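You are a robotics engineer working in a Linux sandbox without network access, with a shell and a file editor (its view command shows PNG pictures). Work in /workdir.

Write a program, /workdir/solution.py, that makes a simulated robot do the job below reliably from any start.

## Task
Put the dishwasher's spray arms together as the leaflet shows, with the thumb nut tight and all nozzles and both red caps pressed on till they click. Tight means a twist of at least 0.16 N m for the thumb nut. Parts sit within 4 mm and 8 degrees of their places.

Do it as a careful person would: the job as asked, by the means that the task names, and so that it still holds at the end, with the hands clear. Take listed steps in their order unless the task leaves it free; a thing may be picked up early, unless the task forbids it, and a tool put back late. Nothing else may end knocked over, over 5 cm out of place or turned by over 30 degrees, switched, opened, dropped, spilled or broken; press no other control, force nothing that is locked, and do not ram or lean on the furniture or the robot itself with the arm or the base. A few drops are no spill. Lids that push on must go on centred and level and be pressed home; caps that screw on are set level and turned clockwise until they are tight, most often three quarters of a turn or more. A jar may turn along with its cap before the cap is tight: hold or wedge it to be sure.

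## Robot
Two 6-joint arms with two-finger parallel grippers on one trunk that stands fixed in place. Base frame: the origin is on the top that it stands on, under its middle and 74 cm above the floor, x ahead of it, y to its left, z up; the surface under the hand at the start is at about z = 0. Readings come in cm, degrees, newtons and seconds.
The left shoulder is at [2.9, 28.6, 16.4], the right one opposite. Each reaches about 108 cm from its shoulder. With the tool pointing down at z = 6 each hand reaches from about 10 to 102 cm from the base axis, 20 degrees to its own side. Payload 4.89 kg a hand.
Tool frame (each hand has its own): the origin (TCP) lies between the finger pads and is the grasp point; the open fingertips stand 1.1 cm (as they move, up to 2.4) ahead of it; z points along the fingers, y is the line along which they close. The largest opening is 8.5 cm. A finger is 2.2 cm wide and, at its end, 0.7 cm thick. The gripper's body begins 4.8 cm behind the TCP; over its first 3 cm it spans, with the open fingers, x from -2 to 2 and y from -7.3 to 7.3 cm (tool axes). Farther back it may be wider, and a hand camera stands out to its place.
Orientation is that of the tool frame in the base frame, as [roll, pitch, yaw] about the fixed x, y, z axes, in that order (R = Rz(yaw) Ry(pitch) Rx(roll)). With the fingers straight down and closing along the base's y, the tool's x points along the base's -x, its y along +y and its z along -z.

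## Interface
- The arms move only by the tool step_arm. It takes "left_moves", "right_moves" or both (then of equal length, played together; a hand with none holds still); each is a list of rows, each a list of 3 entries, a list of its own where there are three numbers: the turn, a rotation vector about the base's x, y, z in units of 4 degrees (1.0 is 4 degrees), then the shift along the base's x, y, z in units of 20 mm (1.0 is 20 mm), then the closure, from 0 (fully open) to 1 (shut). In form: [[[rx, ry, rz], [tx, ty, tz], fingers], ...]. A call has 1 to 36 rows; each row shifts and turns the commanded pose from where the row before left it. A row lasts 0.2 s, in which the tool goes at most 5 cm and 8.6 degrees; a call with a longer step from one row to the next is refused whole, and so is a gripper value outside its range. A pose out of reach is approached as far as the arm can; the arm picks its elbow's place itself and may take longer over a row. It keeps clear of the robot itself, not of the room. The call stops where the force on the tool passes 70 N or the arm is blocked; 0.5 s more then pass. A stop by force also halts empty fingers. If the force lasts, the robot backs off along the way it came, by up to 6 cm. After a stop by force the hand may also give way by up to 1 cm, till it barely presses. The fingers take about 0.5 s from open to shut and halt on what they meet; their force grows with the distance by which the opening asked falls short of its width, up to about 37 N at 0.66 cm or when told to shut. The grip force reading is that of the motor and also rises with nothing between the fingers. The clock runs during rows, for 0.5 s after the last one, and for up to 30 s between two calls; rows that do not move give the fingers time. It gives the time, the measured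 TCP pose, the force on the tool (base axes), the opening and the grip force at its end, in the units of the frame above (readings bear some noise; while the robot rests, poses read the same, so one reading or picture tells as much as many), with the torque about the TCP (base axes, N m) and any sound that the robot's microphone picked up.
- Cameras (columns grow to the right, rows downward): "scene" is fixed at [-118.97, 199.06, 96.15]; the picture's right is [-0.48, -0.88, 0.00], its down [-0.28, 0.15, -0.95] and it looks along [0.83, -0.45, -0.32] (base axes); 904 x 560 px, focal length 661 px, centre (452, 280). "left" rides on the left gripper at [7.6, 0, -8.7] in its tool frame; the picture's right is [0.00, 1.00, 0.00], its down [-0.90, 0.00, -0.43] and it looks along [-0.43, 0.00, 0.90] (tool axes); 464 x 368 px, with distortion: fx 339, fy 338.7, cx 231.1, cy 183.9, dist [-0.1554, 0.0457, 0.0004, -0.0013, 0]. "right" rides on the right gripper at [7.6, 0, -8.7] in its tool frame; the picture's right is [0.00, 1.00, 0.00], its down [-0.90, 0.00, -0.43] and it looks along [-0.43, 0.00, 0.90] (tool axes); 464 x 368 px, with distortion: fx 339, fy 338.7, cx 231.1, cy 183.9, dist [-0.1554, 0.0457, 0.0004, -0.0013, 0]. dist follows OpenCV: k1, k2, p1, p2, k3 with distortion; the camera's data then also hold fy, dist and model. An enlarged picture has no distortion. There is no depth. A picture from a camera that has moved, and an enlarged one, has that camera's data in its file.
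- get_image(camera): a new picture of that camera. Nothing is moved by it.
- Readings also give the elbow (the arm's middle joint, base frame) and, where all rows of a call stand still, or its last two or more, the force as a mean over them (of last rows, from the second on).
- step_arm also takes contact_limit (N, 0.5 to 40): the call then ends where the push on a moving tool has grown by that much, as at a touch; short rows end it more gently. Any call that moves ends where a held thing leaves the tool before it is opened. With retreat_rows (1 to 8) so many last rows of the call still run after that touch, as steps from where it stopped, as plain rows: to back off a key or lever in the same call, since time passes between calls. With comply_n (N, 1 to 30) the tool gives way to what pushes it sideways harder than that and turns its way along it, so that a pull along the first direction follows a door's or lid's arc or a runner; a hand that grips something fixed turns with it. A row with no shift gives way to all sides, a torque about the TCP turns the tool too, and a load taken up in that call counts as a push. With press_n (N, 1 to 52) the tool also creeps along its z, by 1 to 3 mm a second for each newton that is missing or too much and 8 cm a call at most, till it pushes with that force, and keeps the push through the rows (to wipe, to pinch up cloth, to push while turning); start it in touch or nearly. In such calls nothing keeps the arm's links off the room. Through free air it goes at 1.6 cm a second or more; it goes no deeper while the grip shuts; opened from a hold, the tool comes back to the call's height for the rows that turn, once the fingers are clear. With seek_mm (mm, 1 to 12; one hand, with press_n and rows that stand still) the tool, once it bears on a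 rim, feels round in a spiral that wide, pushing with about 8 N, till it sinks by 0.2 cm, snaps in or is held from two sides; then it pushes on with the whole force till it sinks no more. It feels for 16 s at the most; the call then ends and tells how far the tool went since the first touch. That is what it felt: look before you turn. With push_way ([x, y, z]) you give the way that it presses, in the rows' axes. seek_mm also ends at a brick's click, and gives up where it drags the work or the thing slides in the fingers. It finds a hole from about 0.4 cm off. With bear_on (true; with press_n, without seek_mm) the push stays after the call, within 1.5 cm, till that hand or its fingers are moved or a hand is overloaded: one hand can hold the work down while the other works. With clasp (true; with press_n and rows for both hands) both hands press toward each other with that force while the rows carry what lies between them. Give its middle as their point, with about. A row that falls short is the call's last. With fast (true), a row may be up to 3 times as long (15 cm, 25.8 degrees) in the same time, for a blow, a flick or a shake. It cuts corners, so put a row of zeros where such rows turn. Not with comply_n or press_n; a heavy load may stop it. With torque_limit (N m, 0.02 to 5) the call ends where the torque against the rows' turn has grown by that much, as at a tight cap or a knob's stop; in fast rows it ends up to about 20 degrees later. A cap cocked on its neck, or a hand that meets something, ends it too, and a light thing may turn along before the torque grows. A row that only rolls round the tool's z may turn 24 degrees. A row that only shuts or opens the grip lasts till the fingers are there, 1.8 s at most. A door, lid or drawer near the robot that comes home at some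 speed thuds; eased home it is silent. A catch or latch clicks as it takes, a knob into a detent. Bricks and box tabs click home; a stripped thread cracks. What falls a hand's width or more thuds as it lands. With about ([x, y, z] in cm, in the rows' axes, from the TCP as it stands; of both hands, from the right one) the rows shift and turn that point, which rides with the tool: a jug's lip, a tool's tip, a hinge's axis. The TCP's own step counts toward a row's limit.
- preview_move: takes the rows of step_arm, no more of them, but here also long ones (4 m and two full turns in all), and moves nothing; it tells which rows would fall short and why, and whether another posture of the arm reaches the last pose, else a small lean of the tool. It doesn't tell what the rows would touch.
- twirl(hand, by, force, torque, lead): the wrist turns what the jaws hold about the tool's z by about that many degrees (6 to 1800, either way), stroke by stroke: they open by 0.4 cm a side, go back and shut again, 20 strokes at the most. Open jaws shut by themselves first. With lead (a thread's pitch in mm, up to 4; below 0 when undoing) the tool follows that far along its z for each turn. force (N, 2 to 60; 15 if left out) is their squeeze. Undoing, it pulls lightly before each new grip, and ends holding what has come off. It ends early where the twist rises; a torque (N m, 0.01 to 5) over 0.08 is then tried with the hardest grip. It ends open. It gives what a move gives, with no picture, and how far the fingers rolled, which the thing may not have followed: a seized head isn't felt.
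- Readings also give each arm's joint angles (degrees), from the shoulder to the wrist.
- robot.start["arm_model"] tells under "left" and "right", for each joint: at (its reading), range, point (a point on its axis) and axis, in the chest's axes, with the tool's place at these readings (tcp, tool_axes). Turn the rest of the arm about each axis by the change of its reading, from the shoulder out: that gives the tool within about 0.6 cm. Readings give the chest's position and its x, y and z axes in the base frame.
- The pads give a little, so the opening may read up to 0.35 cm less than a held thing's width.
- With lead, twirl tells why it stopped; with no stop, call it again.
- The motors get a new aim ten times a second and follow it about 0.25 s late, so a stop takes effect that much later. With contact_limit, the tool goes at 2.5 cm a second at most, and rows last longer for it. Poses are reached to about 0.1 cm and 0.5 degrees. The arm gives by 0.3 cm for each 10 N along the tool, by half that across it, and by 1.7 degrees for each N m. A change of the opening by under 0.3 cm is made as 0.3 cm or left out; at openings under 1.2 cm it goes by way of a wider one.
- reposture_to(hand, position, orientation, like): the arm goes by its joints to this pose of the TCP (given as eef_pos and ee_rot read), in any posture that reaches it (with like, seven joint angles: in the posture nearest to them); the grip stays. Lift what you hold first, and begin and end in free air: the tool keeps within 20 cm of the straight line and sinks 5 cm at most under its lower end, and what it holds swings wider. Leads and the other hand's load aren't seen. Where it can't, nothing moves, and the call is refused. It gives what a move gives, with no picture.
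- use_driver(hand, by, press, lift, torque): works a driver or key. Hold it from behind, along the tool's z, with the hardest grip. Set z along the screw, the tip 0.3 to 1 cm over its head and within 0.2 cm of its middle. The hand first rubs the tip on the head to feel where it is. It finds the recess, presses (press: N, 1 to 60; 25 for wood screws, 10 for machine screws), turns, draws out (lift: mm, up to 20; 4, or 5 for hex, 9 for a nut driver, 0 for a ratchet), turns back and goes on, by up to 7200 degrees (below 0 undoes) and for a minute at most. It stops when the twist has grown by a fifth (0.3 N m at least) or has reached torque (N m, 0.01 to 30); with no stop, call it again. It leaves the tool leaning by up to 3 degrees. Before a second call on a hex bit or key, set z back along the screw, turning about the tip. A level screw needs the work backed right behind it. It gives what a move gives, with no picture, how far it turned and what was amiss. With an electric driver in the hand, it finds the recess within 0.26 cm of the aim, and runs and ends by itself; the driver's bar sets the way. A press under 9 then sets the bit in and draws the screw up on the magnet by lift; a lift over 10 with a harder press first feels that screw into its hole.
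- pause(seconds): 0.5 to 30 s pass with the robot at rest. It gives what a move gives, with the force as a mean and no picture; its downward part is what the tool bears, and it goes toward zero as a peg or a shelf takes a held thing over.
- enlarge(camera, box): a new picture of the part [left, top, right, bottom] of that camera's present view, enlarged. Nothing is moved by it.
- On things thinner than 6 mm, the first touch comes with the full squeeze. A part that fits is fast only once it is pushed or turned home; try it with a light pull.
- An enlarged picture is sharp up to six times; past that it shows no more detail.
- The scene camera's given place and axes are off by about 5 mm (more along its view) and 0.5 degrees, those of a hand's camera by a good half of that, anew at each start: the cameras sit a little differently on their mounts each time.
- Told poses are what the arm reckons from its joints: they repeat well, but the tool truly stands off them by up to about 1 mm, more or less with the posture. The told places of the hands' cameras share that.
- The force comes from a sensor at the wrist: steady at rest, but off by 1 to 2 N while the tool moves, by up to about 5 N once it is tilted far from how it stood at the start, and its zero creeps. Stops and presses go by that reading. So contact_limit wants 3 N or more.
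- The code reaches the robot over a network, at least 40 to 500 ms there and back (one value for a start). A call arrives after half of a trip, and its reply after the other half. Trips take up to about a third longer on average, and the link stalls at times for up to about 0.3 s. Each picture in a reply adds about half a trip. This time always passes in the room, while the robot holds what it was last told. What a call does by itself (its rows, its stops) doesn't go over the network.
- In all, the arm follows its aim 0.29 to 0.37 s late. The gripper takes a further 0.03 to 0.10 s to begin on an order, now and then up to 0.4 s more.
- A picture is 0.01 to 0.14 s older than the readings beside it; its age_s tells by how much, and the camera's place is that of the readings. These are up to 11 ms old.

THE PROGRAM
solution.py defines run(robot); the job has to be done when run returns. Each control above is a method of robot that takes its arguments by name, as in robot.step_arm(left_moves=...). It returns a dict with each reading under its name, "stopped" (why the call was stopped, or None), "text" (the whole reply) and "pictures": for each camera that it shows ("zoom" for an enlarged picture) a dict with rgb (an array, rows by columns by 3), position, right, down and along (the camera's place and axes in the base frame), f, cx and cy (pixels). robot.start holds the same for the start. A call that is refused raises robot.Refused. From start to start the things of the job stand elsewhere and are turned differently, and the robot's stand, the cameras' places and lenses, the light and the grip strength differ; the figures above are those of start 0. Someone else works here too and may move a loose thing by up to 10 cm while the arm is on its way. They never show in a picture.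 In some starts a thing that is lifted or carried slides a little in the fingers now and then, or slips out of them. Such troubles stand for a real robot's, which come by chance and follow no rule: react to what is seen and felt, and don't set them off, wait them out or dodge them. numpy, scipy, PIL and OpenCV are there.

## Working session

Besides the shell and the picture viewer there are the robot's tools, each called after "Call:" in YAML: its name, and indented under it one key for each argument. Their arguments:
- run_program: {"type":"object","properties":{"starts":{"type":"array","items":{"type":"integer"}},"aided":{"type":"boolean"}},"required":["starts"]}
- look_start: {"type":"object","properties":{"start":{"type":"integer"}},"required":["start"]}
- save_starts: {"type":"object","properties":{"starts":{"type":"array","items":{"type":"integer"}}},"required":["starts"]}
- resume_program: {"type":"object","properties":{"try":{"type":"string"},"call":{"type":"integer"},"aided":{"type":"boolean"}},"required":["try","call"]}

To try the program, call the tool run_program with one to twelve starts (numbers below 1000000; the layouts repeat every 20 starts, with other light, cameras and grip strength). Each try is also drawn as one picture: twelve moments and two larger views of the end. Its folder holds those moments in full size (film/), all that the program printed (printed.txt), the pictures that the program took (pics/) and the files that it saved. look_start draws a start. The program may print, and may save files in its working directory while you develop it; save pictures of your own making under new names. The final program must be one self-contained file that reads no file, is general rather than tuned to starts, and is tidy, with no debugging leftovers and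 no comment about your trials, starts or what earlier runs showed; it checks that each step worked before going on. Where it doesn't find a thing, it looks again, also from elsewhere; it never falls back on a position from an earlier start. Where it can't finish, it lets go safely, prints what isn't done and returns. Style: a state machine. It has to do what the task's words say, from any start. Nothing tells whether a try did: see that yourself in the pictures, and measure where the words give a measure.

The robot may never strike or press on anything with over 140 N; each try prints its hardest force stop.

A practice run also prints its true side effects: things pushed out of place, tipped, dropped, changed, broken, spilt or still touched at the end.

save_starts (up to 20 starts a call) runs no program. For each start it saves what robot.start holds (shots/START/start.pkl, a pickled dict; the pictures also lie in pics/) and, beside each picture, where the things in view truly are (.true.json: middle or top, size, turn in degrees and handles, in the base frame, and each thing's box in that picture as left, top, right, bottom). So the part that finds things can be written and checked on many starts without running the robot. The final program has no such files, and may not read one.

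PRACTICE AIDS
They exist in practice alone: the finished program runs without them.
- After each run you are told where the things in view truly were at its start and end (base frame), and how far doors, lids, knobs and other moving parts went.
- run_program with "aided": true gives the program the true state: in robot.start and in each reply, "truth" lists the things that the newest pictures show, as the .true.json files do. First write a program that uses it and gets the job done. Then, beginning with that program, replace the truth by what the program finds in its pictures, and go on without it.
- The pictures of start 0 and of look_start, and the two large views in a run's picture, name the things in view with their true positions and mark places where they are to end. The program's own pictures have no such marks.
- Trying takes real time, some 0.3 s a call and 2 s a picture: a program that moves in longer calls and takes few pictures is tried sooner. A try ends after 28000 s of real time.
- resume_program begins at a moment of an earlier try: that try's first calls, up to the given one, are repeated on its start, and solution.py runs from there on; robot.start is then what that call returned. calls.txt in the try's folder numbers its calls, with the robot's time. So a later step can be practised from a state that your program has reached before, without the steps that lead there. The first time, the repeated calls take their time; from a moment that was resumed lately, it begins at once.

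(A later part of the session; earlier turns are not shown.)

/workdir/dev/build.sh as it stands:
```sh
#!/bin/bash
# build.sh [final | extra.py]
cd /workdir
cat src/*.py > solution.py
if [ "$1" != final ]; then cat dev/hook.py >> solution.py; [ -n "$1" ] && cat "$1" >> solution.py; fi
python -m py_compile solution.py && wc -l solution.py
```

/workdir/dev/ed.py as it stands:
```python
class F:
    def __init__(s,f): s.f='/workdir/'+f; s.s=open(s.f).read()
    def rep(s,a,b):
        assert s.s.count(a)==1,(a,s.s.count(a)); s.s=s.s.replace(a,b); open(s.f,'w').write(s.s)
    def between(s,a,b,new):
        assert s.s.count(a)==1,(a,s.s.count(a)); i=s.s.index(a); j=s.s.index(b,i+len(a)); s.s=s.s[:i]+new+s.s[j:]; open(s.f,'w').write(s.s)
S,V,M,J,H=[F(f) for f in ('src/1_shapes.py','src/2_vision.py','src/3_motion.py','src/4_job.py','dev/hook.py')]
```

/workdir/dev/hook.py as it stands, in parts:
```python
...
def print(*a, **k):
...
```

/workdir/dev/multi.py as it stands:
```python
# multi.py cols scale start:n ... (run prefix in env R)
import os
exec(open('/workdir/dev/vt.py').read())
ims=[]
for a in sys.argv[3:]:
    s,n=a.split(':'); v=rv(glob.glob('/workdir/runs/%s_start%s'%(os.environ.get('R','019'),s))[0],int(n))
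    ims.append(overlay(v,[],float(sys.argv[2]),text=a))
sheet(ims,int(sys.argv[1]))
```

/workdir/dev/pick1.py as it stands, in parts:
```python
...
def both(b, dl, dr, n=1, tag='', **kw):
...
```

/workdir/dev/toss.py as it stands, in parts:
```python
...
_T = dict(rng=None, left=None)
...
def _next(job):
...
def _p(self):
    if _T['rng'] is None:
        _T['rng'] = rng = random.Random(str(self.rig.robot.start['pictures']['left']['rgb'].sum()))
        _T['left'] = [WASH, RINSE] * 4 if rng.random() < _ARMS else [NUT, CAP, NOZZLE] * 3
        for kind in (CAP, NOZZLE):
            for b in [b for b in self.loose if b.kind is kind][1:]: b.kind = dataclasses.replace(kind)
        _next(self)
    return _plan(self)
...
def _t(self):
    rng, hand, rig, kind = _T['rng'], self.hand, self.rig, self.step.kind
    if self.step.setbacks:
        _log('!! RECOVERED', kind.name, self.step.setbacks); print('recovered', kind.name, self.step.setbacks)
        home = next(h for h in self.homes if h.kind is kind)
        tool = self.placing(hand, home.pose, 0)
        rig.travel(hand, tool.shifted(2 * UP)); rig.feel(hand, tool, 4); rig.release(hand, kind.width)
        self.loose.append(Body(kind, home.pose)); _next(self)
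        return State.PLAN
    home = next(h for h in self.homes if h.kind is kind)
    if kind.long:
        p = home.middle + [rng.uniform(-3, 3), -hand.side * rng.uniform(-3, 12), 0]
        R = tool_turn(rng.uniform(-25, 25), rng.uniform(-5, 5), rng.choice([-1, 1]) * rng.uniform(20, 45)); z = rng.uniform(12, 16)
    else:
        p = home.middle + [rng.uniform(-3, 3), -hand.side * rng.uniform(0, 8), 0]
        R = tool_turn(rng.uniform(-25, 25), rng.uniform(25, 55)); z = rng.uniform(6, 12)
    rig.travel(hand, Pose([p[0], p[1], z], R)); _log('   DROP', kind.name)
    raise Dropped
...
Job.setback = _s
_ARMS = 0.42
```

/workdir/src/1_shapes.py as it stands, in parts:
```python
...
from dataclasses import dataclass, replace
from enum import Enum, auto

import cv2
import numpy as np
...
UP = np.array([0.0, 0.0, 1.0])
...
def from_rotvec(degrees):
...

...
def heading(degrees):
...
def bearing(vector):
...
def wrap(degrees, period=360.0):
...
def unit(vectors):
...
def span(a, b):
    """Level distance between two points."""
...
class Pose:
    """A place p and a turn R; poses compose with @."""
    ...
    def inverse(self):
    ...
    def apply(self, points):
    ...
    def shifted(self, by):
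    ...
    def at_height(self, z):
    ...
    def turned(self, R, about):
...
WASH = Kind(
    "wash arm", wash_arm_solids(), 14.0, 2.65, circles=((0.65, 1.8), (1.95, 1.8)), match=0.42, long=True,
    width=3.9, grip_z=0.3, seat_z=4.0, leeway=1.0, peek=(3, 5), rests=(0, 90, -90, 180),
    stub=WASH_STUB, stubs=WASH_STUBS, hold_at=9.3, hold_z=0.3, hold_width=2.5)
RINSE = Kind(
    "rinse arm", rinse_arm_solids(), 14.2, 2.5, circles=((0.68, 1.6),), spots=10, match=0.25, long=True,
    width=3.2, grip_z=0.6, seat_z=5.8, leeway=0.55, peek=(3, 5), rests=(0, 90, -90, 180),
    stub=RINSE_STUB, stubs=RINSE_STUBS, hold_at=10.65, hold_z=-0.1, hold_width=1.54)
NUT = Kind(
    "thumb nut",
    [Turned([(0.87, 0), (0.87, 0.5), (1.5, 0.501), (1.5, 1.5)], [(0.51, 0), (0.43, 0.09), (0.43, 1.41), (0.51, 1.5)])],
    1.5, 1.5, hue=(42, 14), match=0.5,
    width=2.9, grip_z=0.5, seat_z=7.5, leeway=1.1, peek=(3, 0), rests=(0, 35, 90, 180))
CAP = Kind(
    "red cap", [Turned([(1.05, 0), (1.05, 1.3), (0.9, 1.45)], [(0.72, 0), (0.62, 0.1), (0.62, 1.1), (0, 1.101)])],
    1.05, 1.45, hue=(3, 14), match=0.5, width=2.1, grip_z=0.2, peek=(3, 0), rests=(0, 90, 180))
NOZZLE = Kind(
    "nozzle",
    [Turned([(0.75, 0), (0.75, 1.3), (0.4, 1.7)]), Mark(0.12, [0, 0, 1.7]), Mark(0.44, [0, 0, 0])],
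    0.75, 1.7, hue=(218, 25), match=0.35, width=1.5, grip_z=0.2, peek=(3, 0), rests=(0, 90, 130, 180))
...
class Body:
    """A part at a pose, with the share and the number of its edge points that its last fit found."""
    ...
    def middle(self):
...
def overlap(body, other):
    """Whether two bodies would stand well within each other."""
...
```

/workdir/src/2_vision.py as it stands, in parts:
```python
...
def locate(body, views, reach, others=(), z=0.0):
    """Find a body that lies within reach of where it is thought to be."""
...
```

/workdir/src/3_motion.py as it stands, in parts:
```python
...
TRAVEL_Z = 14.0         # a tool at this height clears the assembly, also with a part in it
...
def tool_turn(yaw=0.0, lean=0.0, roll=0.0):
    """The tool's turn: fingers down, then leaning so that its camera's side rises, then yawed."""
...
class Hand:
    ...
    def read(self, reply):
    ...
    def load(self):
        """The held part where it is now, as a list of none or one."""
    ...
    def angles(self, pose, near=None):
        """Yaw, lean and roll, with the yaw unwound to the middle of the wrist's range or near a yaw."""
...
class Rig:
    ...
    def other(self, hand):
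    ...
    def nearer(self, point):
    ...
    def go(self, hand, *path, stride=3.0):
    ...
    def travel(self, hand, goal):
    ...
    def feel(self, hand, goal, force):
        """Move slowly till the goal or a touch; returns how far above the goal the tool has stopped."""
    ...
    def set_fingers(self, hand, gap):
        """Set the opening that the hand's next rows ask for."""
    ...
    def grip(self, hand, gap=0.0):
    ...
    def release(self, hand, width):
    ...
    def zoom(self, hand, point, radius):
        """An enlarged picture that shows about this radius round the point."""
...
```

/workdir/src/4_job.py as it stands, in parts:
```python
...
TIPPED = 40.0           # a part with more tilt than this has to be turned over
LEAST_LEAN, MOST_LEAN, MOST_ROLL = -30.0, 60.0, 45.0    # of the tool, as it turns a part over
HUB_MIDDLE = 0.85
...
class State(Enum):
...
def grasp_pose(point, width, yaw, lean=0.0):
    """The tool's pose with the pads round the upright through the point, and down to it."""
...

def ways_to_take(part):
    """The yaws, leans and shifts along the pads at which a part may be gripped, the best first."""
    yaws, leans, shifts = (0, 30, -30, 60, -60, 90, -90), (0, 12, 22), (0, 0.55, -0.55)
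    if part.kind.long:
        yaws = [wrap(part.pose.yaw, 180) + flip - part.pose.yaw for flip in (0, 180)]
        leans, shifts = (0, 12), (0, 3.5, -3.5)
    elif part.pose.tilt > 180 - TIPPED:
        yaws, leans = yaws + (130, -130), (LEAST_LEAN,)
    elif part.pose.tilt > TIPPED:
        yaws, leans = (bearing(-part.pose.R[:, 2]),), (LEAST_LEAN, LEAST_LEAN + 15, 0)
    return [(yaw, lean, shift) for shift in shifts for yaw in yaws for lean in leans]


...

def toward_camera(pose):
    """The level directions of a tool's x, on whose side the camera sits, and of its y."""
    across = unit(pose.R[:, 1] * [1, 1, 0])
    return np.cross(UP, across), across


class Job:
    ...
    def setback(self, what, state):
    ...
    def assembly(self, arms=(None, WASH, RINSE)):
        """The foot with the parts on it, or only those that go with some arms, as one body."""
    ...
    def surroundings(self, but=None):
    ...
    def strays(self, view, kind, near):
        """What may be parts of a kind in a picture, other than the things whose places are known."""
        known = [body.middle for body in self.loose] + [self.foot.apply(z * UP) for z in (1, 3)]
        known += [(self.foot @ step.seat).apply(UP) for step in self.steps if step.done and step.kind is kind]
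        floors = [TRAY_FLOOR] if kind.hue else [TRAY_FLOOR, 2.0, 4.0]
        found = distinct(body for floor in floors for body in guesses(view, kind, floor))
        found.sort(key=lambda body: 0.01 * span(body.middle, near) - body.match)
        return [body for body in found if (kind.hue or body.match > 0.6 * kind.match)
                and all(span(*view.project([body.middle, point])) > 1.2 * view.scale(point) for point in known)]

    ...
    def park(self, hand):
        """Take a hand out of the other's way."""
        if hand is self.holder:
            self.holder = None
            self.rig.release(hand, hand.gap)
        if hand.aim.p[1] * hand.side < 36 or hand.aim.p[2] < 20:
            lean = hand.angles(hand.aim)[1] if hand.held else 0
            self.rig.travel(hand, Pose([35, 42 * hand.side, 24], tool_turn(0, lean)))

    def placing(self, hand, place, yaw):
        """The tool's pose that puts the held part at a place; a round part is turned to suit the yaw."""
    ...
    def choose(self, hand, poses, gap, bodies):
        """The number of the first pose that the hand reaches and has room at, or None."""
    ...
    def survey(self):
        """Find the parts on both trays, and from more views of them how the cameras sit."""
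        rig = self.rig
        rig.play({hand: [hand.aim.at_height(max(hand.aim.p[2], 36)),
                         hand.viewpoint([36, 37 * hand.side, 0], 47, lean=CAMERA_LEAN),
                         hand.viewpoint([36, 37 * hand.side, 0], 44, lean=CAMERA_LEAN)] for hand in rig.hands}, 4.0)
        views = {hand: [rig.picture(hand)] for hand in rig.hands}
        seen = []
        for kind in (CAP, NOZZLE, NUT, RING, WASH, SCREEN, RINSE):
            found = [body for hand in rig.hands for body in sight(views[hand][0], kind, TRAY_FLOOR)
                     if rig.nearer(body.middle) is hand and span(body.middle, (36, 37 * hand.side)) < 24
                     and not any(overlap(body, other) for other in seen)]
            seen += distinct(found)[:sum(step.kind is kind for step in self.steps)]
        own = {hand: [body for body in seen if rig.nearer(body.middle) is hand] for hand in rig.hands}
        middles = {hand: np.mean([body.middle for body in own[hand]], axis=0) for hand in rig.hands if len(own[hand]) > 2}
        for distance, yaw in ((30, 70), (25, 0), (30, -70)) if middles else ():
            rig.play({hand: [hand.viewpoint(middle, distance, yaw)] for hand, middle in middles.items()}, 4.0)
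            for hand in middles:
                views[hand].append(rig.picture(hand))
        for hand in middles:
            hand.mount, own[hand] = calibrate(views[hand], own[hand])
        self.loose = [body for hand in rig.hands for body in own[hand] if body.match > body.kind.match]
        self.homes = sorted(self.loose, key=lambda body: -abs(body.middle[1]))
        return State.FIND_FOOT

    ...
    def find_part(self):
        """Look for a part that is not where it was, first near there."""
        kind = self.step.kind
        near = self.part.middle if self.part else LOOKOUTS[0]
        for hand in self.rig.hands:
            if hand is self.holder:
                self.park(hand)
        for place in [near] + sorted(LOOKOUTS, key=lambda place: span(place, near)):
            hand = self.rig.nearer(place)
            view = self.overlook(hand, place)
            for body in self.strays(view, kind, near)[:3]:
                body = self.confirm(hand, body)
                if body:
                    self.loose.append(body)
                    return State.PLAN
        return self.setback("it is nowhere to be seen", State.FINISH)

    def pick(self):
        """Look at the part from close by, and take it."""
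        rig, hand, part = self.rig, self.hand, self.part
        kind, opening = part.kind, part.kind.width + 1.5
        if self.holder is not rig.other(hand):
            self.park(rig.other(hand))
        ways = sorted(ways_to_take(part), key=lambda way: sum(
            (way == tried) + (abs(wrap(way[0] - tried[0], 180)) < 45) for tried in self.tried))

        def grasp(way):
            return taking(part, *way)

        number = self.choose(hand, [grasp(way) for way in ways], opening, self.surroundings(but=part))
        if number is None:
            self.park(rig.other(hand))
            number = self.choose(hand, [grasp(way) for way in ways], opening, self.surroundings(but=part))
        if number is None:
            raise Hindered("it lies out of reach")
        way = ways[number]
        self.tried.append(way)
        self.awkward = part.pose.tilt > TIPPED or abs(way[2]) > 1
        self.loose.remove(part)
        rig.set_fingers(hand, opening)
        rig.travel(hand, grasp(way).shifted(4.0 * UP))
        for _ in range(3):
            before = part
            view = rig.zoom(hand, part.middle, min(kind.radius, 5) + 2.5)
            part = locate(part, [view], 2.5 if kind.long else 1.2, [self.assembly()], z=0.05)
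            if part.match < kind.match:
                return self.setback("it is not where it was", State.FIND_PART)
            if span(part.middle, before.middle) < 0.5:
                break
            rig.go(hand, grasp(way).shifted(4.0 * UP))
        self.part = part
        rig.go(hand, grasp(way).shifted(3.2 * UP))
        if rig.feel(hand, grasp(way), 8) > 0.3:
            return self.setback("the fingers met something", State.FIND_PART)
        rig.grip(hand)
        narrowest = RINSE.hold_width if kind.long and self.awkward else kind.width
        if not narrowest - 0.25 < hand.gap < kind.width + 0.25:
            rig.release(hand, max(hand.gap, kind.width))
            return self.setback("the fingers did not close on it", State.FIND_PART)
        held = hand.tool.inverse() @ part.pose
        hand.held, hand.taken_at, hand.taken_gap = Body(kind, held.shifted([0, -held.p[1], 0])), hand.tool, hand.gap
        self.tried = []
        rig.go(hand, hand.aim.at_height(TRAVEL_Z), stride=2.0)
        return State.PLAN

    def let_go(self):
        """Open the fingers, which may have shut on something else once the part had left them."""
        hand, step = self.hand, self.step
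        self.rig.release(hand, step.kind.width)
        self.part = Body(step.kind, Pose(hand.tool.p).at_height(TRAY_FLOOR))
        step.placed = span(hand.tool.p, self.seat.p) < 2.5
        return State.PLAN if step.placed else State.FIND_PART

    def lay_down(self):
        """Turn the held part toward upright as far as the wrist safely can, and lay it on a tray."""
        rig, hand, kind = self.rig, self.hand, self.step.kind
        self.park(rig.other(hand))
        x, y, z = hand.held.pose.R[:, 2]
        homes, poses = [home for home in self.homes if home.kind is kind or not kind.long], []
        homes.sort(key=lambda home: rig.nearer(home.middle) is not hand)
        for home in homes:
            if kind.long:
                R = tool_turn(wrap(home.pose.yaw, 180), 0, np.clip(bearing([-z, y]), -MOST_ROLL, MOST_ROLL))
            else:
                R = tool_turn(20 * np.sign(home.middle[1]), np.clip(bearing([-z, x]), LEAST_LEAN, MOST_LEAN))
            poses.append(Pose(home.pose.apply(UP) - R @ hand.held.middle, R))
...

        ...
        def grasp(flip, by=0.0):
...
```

Call:
run_program:
  starts: [0]
  aided: true

```text
start 0: the program ran to its end; ended at 125 s after 1082 calls; force stops 0; side effects: none; picture: runs/021_start0/film.png
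truly, at the start (base frame, cm): filter screen middle [44.1, 40.4, 1.1], turned -89.0 degrees; bearing ring middle [33.1, 42.6, 0.9], turned -89.0 degrees; wash arm middle [37.4, 28.2, 1.7], turned 1.0 degrees; rinse arm middle [37.5, -26.5, 1.7], turned -90.0 degrees; thumb nut middle [47.5, -38.0, 1.2], turned 0.0 degrees; flushing cap middle [26.1, 43.0, 1.1], turned 1.0 degrees; flushing cap middle [26.2, 36.0, 1.1], turned 1.0 degrees; wash arm leaflet middle [64.5, 0.0, 13.3], turned -90.0 degrees; right wash arm tray middle [37.5, -34.5, 0.7], turned -90.0 degrees; left wash arm tray middle [37.2, 35.7, 0.7], turned -89.0 degrees
truly, at the end (base frame, cm): spindle foot middle [27.0, 2.9, 4.6], turned -150.0 degrees; filter screen middle [44.1, 40.4, 1.1], turned -89.0 degrees; bearing ring middle [33.1, 42.6, 0.9], turned -89.0 degrees; wash arm middle [37.4, 28.2, 1.7], turned 1.0 degrees; rinse arm middle [37.5, -26.5, 1.7], turned -90.0 degrees; thumb nut middle [47.5, -38.0, 1.2], turned 0.0 degrees; rinse nozzle middle [33.2, -34.0, 1.3], turned 0.0 degrees; rinse nozzle middle [33.2, -41.5, 1.3], turned 0.0 degrees; rinse nozzle middle [39.4, -34.0, 1.3], turned 0.0 degrees; rinse nozzle middle [39.4, -41.5, 1.3], turned 0.0 degrees; flushing cap middle [26.1, 43.0, 1.1], turned 1.0 degrees; flushing cap middle [26.2, 36.0, 1.1], turned 1.0 degrees; left wash arm tray middle [37.2, 35.7, 0.7], turned -89.0 degrees; right wash arm tray middle [37.5, -34.5, 0.7], turned -90.0 degrees; red staff t-shirt middle [18.8, -63.7, 4.4], its own corners (two of the hem, then the upper outer ends) [[17.9, -54.3, 0.5], [20.7, -64.7, 0.2], [5.8, -55.6, 1.2], [24.7, -56.7, 0.1]], the middle of its top edge [15.5, -74.8, 0.5], 12% lying open
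```

```bash
cd /workdir && python - <<'E'
import pickle,re
M=pickle.load(open('runs/021_start0/map.pkl','rb'))
print('yaws -150..180 step 30;  . ok   o other posture   x none   m only on the way')
for lean in (-30,0,22):
    print('lean',lean,'   y=-12 ... -52')
    for x in (12,17,22,27,32):
        row=[]
        for y in (-12,-20,-28,-36,-44,-52):
            s=''
            for yaw in range(-150,181,30):
                n,t=M[x,y,lean,yaw]
                if 'fall short' not in t: s+='.'; continue
                rows=list(map(int,re.search(r'row ([\d, ]+)\(',t).group(1).replace(',',' ').split()))
                s+='m' if n not in rows else 'x' if 'no clear posture' in t else 'o'
            row.append(s)
        print(x,'  '.join(row))
print({re.sub(r'[\d.]+','#',t[t.find('('):])[:230] for n,t in M.values()})
E
```

```text
yaws -150..180 step 30;  . ok   o other posture   x none   m only on the way
lean -30    y=-12 ... -52
12 m.....ooox.m  o....oxxxxom  o...oxxxxxxx  xxxxxxxxxxxx  xxxxxxxxxxxx  xxxxxxxxooox
17 m.....ooox.m  o....oxxxx.m  o...oxxxxxxo  o.xxxxxxxxxo  xxxxxxxxxxoo  xxxxxxxxoooo
22 m.....ooo..m  o....oxxx..m  o...oxxxxx.o  o.xoxxxxxxoo  oxoxxxxxxooo  ooxxxxxx.ooo
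27 x.....xo...m  o....ooox..m  o...oxxxx..o  o..oxxxxx..o  o.xxxxxx..oo  o.oxxxx..ooo
32 x......x...m  o....xoo...m  o...xxxo...o  o..xoxxo...o  o..oxxxx..oo  o.xoxxx...oo
lean 0    y=-12 ... -52
12 o..........m  xxxxxxxxxxxx  xxxxxxxxxxxx  xxxxxxxxxxxx  xxxxxxxxxxxx  xxxxxxxxxxxx
17 o..........m  o..........m  xxxxxxxxxxxx  xxxxxxxxxxxx  xxxxxxxxxxxx  xxxxxxxxxxxx
22 o..........m  o..........m  xxxxxxxxxxxo  xxxxxxxxxxxx  xxxxxxxxxxxx  xxxxoxxoxxox
27 o..........m  o..........m  o..........o  xxxxxxxxxxxx  xxxxxxxxxxxx  xxxxxxxxxoxx
32 o..........m  o..........m  o..........o  o..........o  o.........oo  o.........oo
lean 22    y=-12 ... -52
12 xoox.......m  oxxxx......o  xxxxxxx..xox  xxxxxxxxxxxx  xxxxxxxxxxxx  xxxxxxxxxxxx
17 xox........m  oxxx.......o  xxxxxx...xox  xxxxxxxxxxxx  xxxxxxxxxxxx  xxxx.xoxxxxx
22 xxx........m  ooo........o  xxxx.....xox  xxxxx...xoxx  xxxxx..xoxxx  xxx....oxxxx
27 o..........m  oox........x  xxx.......oo  xxx......oxx  xxx.....ooxx  x.......oxxx
32 o..........m  xx.........m  oo........xo  ox.......xoo  ox.......oox  x.......xooo
{"(row #: the arm would meet the robot's body; short by # cm and # degrees; no clear posture reaches the last pose from here; it does with the tool turned by [-#, #, #] degrees about the base axes)", "(row #: the arm would meet the robot's body; short by # cm and # degrees; no clear posture reaches the last pose from here)", "(row #: the arm would meet the robot's body; short by # cm and # degrees; no clear posture reaches the last pose from here; it does with the tool turned by [#, -#, #] degrees about the base axes)", '(row #: joint # at its end (# is at the shoulder); short by # cm and # degrees; no clear posture reaches the last pose from here; it does with the tool turned by [-#, #, -#] degrees about the base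 axes)', '(row #: joint # at its end (# is at the shoulder); short by # cm and # degrees; no clear posture reaches the last pose from here)', "(row #: the arm would meet the robot's body; short by # cm and # degrees; no clear posture reaches the last pose from here; it does with the tool turned by [-#, -#, #] degrees about the base axes)", '(row #: joint # at its end (# is at the shoulder); short by # cm and # degrees; another posture of the arm reaches the last pose)', '(row #: joint # at its end (# is at the shoulder); short by # cm and # degrees; no clear posture reaches the last pose from here; it does with the tool turned by [#, #, -#] degrees about the base axes)', '(row #: joint # at its end (# is at the shoulder); short by # cm and # degrees; no clear posture reaches the last pose from here; it does with the tool turned by [-#, #, #] degrees about the base axes)', "(row #: the arm would meet the robot's body; short by # cm and # degrees; no clear posture reaches the last pose from here; it does with the tool turned by [-#, -#, -#] degrees about the base axes)", "(row #: the arm would meet the robot's body; short by # cm and # degrees; another posture of the arm reaches the last pose)", "(row #: the arm would meet the robot's body; short by # cm and # degrees; no clear posture reaches the last pose from here; it does with the tool turned by [#, #, #] degrees about the base axes)", 'h', "(row #: the arm would meet the robot's body; short by # cm and # degrees; no clear posture reaches the last pose from here; it does with the tool turned by [#, #, -#] degrees about the base axes)", "(row #: the arm would meet the robot's body; short by # cm and # degrees; no clear posture reaches the last pose from here; it does with the tool turned by [#, -#, -#] degrees about the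 base axes)", '(row #: joint # at its end (# is at the shoulder); short by # cm and # degrees; no clear posture reaches the last pose from here; it does with the tool turned by [-#, -#, -#] degrees about the base axes)', "(row #: the arm would meet the robot's body; short by # cm and # degrees; no clear posture reaches the last pose from here; it does with the tool turned by [-#, #, -#] degrees about the base axes)", '(row #: joint # at its end (# is at the shoulder); short by # cm and # degrees; no clear posture reaches the last pose from here; it does with the tool turned by [#, #, #] degrees about the base axes)', '(row #: joint # at its end (# is at the shoulder); short by # cm and # degrees; no clear posture reaches the last pose from here; it does with the tool turned by [-#, -#, #] degrees about the base axes)', '(row #: joint # at its end (# is at the shoulder); short by # cm and # degrees; no clear posture reaches the last pose from here; it does with the tool turned by [#, -#, #] degrees about the base axes)'}
```

```bash
cd /workdir && f(){ grep -A$3 "recognise \[$2," runs/020_start$1/log.txt | grep -v preview | cut -c1-200; echo; }; f 140 32 12; f 142 32 10; f 142 71 6; f 144 54 7; grep -h "stopped" runs/020_start142/log.txt | grep -v "as much as" | cut -c1-250;  R=020 python dev/multi.py 4 0.7 142:32 142:36 142:71 143:32 161:34 161:32 145:198 147:159 2>&1 | tail -1
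```

```text
    recognise [32, 34] thumb nut [ 42.84 -37.9    1.31] yaw 180.0 tilt 179.1 m 0.67 err [-0.06 -0.    0.11] tilt 180
== PICK thumb nut right call 34 t 63.1 cpu 15
  #38 72.8  r [ 42.33 -38.64   7.42] [ 60.2 -30.1  -0.2] F[0.7 0.3 2.1] g4.44  
    fit [39] thumb nut [ 42.82 -38.03   1.97] yaw 180.0 tilt 179.1 moved [ 0.06  0.08 -0.08] m 0.74 err [-0.08 -0.14  0.02] tilt 180
  #40 74.5  r [ 42.38 -38.81   6.49] [ 60.1 -30.   -0.2] F[ 0.3 -0.1  2.2] g4.44  
  #41 77.1  r [ 42.42 -38.8    3.27] [ 60.1 -30.   -0.2] F[ 0.  -0.2  2.3] g4.44 {'contact_limit': 8} 
  #42 79.0  r [ 42.43 -38.89   3.41] [ 60.1 -30.2   0. ] F[-0.1  0.3  7.8] g2.88  
  #43 80.3  r [ 42.31 -38.83   8.13] [ 59.8 -30.    0.3] F[0.1 0.4 1.3] g0.00  ['stopped in row 3 (right hand): the held thing left the tool; the commanded pose is now the measured one']
!! thumb nut it slipped out of the fingers
== LET_GO thumb nut right call 43 t 80.3 cpu 15
  #44 81.5  r [ 42.31 -38.83   8.13] [ 59.8 -30.    0.3] F[0.4 0.5 1.4] g3.99  

    recognise [32, 34] thumb nut [ 43.67 -35.96   1.36] yaw 180.0 tilt 179.5 m 0.73 err [-0.03  0.04  0.16] tilt 180
== PICK thumb nut right call 34 t 61.0 cpu 15
  #36 70.2  r [ 43.17 -36.84   7.48] [ 60.2 -30.   -0.1] F[ 2.1  0.2 -0.5] g4.40  
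    fit [37] thumb nut [ 43.48 -36.14   2.01] yaw 180.0 tilt 179.5 moved [ 0.07  0.11 -0.1 ] m 0.74 err [-0.22 -0.15  0.06] tilt 180
  #38 71.7  r [ 43.04 -37.05   6.53] [ 60.2 -30.   -0.2] F[ 2.   0.  -0.4] g4.40  
  #39 74.2  r [ 43.03 -37.02   3.3 ] [ 60.1 -30.   -0.1] F[ 1.9  0.5 -0.1] g4.40 {'contact_limit': 8} 
  #40 75.9  r [ 43.05 -37.02   3.35] [ 60.  -30.2   0.1] F[ 1.6 -0.1 -0.9] g0.00  
  #41 77.2  r [ 43.05 -37.02   3.35] [ 60.  -30.2   0.1] F[ 1.6 -0.1 -0.9] g4.00  
!! thumb nut the fingers did not close on it
== FIND_PART thumb nut right call 41 t 77.2 cpu 15
  #42 81.9  r [ 46.81 -36.24  32.82] [-0.2 25.3 -0.1] F[-0.2  0.2  0.5] g8.53  

    recognise [71, 73] thumb nut [ 44.88 -32.86   1.4 ] yaw -0.0 tilt 179.2 m 0.67 err [-0.02 -0.06  0.2 ] tilt 180
== PICK thumb nut right call 73 t 145.4 cpu 28
  #75 153.3  r [ 43.99 -32.82   7.36] [ -0.3 -30.2   0.1] F[ 0.3 -0.6 -1. ] g4.35  
    fit [76] thumb nut [ 44.67 -32.8    2.02] yaw -0.0 tilt 179.2 moved [ 0.18  0.01 -0.13] m 0.67 err [-0.23 -0.01  0.07] tilt 180
  #77 154.7  r [ 43.73 -32.8    6.51] [ -0.3 -30.2   0.1] F[ 0.7 -0.2 -1.1] g4.35  
  #78 156.9  r [ 43.8  -32.77   4.31] [ -0.4 -30.2   0.3] F[ 0.8  0.  -0.4] g4.40 {'contact_limit': 8} ['stopped in row 8 (right hand): the force on the tool changed by as much as was asked; the comma
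!! thumb nut the fingers met something

    recognise [54, 56] red cap [18.53 31.06  1.66] yaw -46.6 tilt 89.6 m 0.74 err [0.03 0.06 0.26] tilt 90
== PICK red cap left call 56 t 115.2 cpu 18
  #59 120.1  l [15.63 33.89 25.9 ] [-36.1   7.1   0.1] F[ 0.2  0.6 -0.2] g3.60  ["stopped in row 3 (left hand): the arm was blocked (arm near the robot's body); the commanded pose is now the m"]
!! red cap a move fell short
== FIND_PART red cap left call 59 t 120.1 cpu 18
  #60 123.0  l [21.84 31.07 32.98] [-0.  25.5  0.2] F[ 0.8  1.4 -1. ] g8.49  
    strays 61 red cap [([18.6, 30.9, 1.1], np.float64(0.31))] TRUE [([18.5, 31.0, 1.4], 90)]

  #53 103.2  r [ 44.74 -35.88   3.78] [ 89.9 -30.1  -0. ] F[ 1.8  0.1 -0.6] g0.00  ['stopped in row 1 (right hand): the force on the tool passed its limit at 70 N (the readings are from after the']
FileNotFoundError: [Errno 2] No such file or directory: '/workdir/runs/020_start142/v0036.pkl'
```

```bash
cd /workdir && cat > /tmp/e.py <<'E'
exec(open('/workdir/dev/ed.py').read())
S.rep("peek=(3, 5), rests=(0, 90, -90, 180),\n    stub=WASH","peek=(3, 5), rests=(0, 90, -90, 135, -135),\n    stub=WASH")
S.rep("peek=(3, 5), rests=(0, 90, -90, 180),\n    stub=RINSE","peek=(3, 5), rests=(0, 90, -90, 135, -135),\n    stub=RINSE")
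S.rep('from enum import Enum, auto\n','from enum import Enum, auto\nfrom typing import NamedTuple\n')
J.between('def ways_to_take(','def toward_camera','''class Way(NamedTuple):
    """A way to take a part: the tool's yaw and lean, its shift along the pads and its rise over a tray's rim."""
    yaw: float
    lean: float
    shift: float = 0.0
    rise: float = 0.0

    def resembles(self, other):
        return (self == other) + (abs(wrap(self.yaw - other.yaw, 180)) < 45 and self.rise == other.rise)


def ways_to_take(part):
    """The ways in which a part may be gripped, the best first. Near its shoulder a hand has to lean."""
    kind, tilt = part.kind, part.pose.tilt
    yaws, leans, shifts, rises = (0, 30, -30, 60, -60, 90, -90), (0, 12, 22), (0, 0.55, -0.55), (0,)
    if kind.long:
        yaws = [wrap(part.pose.yaw, 180) + flip - part.pose.yaw for flip in (0, 180)]
        leans, shifts, rises = (0, 12), (0, 3.5, -3.5), (0, 1.1 - kind.grip_z)
    turns = list(itertools.product(yaws, leans))
    if tilt > 180 - TIPPED and not kind.long:
        turns = [(yaw, LEAST_LEAN) for yaw in yaws + (120, -120)] + turns
    elif tilt > TIPPED and not kind.long:
        yaw = bearing(-part.pose.R[:, 2])
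        yaws = (yaw, wrap(yaw + 180))
        turns = sorted(itertools.product(yaws, (-30, -15, 0, 15, 30)), key=lambda both: both[1] * (1 if both[0] == yaw else -1))
    ways = [Way(*both, shift, rise) for rise in rises for shift in shifts for both in turns]
    return ways + [Way(yaw, 38) for yaw in yaws if abs(yaw) <= 90 and not kind.long]


def taking(part, way):
    """The tool's pose for one of the ways to take a part."""
    kind, pose, yaw = part.kind, part.pose, way.yaw + part.pose.yaw * part.kind.long
    if pose.tilt > TIPPED and kind.long:
        pose = pose.turned(from_rotvec(-bearing(pose.R[2, :0:-1]) * pose.R[:, 0]), pose.apply(HUB_MIDDLE * UP))
    elif pose.tilt > TIPPED:
        depth = abs(pose.R[2, 2]) * kind.height / 2 + np.hypot(*pose.R[:2, 2]) * kind.radius
        shift = way.shift - 0.35 * np.sign(way.lean)
        return grasp_pose(part.middle + (0.2 - depth) * UP + shift * heading(yaw), kind.width, yaw, way.lean)
    point = pose.apply((kind.grip_z + way.rise) * UP)
    tilting = from_rotvec(pose.tilt * unit(np.cross(UP, pose.R[:, 2])))
    return grasp_pose(point + way.shift * heading(yaw), kind.width, yaw, way.lean).turned(tilting, point)


''')
J.rep('''        self.homes = sorted(self.loose, key=lambda body: -abs(body.middle[1]))
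''','''        self.homes = sorted(self.loose, key=lambda body: -body.middle[0])
''')
J.rep('''        known = [body.middle for body in self.loose] + [self.foot.apply(z * UP) for z in (1, 3)]
        known += [(self.foot @ step.seat).apply(UP) for step in self.steps if step.done and step.kind is kind]
''','''        known = [body.middle for body in self.loose if body.kind.hue == kind.hue]
        known += [(self.foot @ step.seat).apply(UP) for step in self.steps if step.done and step.kind.hue == kind.hue]
        known += [self.foot.apply(z * UP) for z in (1, 3) if not kind.hue]
''')
J.rep('''        if hand.aim.p[1] * hand.side < 36 or hand.aim.p[2] < 20:
            lean = hand.angles(hand.aim)[1] if hand.held else 0
            self.rig.travel(hand, Pose([35, 42 * hand.side, 24], tool_turn(0, lean)))
''','''        place = np.array([38, 42 * hand.side, 24])
        if span(hand.aim.p, place) > 7 or hand.aim.p[2] < 20:
            self.rig.travel(hand, Pose(place, tool_turn(0, max(hand.angles(hand.aim)[1], 0) if hand.held else 0)))
''')
J.rep('''                    self.loose.append(body)
                    return State.PLAN
''','''                    self.loose.append(body)
                    self.park(hand)
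                    return State.PLAN
''')
J.between('    def pick(self):','    def let_go','''    def pick(self):
        """Look at the part from close by, and take it."""
        rig, hand, part = self.rig, self.hand, self.part
        kind, opening = part.kind, part.kind.width + 1.5
        if self.holder is not rig.other(hand):
            self.park(rig.other(hand))
        ways = sorted(ways_to_take(part), key=lambda way: sum(map(way.resembles, self.tried)))
        poses = [taking(part, way) for way in ways]
        number = self.choose(hand, poses, opening, self.surroundings(but=part))
        if number is None:
            self.park(rig.other(hand))
            self.park(hand)
            number = self.choose(hand, poses, opening, self.surroundings(but=part))
        if number is None:
            return self.setback("it lies out of reach", State.FINISH)
        way, tipped = ways[number], part.pose.tilt > TIPPED
        self.tried.append(way)
        self.awkward = tipped or way.lean > 25 or abs(way.shift) > 1 or way.rise > 0
        self.loose.remove(part)
        rig.set_fingers(hand, opening)
        rig.travel(hand, taking(part, way).shifted(4.0 * UP))
        for _ in range(3):
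            before = part
            view = rig.zoom(hand, part.middle, min(kind.radius, 5) + 2.5)
            part = locate(part, [view], 2.5 if kind.long else 1.2, [self.assembly()], z=0.05)
            if part.match < kind.match:
                return self.setback("it is not where it was", State.FIND_PART)
            if span(part.middle, before.middle) < 0.5:
                break
            rig.go(hand, taking(part, way).shifted(4.0 * UP))
        self.part, grasp = part, taking(part, way)
        rig.go(hand, grasp.shifted(3.2 * UP))
        if rig.feel(hand, grasp, 8) > 0.3:
            return self.setback("the fingers met something", State.FIND_PART)
        if tipped and not kind.long:
            rig.feel(hand, grasp.shifted(-0.6 * UP), 4)
            rig.go(hand, hand.aim.at_height(hand.tool.p[2] + 0.25))
        rig.grip(hand)
        narrowest = RINSE.hold_width if kind.long and self.awkward else kind.width
        if not narrowest - 0.25 < hand.gap < kind.width + 0.25:
            rig.release(hand, max(hand.gap, kind.width))
            return self.setback("the fingers did not close on it", State.FIND_PART)
        held = hand.tool.inverse() @ part.pose
        hand.held, hand.taken_at, hand.taken_gap = Body(kind, held.shifted([0, -held.p[1], 0])), hand.tool, hand.gap
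        self.tried = []
        rig.go(hand, hand.aim.at_height(TRAVEL_Z), stride=2.0)
        return State.PLAN

''')
J.rep('''        homes, poses = [home for home in self.homes if home.kind is kind or not kind.long], []
        homes.sort(key=lambda home: rig.nearer(home.middle) is not hand)
        for home in homes:
''','''        homes = [home for home in self.homes if (home.kind is kind or not (kind.long or home.kind.long))
                 and not any(overlap(home, body) for body in self.loose)]
        poses = []
        for home in sorted(homes, key=lambda home: rig.nearer(home.middle) is not hand):
''')
J.rep("tool_turn(20 * np.sign(home.middle[1]),","tool_turn(30 * np.sign(home.middle[1]),")
T=F('dev/toss.py')
T.rep('''        tool = self.placing(hand, home.pose, 0)
        rig.travel(hand, tool.shifted(2 * UP)); rig.feel(hand, tool, 4); rig.release(hand, kind.width)
        self.loose.append(Body(kind, home.pose)); _next(self)
        return State.PLAN
''','''        if _T['left'] and _T['left'][0] is kind: _next(self); return State.PLAN
        tool = self.placing(hand, home.pose, 0)
        rig.travel(hand, tool.shifted(2 * UP)); rig.feel(hand, tool, 4); rig.release(hand, kind.width)
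        self.loose.append(Body(kind, home.pose)); _next(self)
        return State.PLAN
''')
T.rep("[WASH, RINSE] * 4 if rng.random() < _ARMS else [NUT, CAP, NOZZLE] * 3","[WASH] * 3 + [RINSE] * 3 if rng.random() < _ARMS else [NUT] * 3 + [CAP] * 3 + [NOZZLE] * 3")
T.rep('''            for b in [b for b in self.loose if b.kind is kind][1:]: b.kind''','''            for b in sorted([b for b in self.loose if b.kind is kind], key=lambda b: -b.middle[0])[1:]: b.kind''')
T.rep("; print('recovered', kind.name, self.step.setbacks)","")
T.rep("p = home.middle + [rng.uniform(-3, 3), -hand.side * rng.uniform(0, 8), 0]","p = home.middle + [rng.uniform(-2, 5), -hand.side * rng.uniform(0, 8), 0]; p[0] = max(p[0], 33)")
T.rep("z = rng.uniform(6, 12)","z = rng.uniform(6, 10)")
T.rep("_ARMS = 0.42","_ARMS = 0.3")
E
python /tmp/e.py; dev/build.sh dev/toss.py
```

```text
1809 solution.py
```

```bash
cd /workdir && python - <<'E'
exec(open('/workdir/dev/ed.py').read())
J.rep('''        yaw = bearing(-part.pose.R[:, 2])
        yaws = (yaw, wrap(yaw + 180))
        turns = sorted(itertools.product(yaws, (-30, -15, 0, 15, 30)), key=lambda both: both[1] * (1 if both[0] == yaw else -1))
''','''        yaws = [bearing(sign * part.pose.R[:, 2]) for sign in (-1, 1)]
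        turns = [(yaws[0], lean) for lean in (LEAST_LEAN, -15, 0)] + [(yaws[1], lean) for lean in (30, 15, 0)]
        turns += [(yaws[0], 22), (yaws[1], -22)]
''')
E
dev/build.sh dev/toss.py
```

```text
1809 solution.py
```

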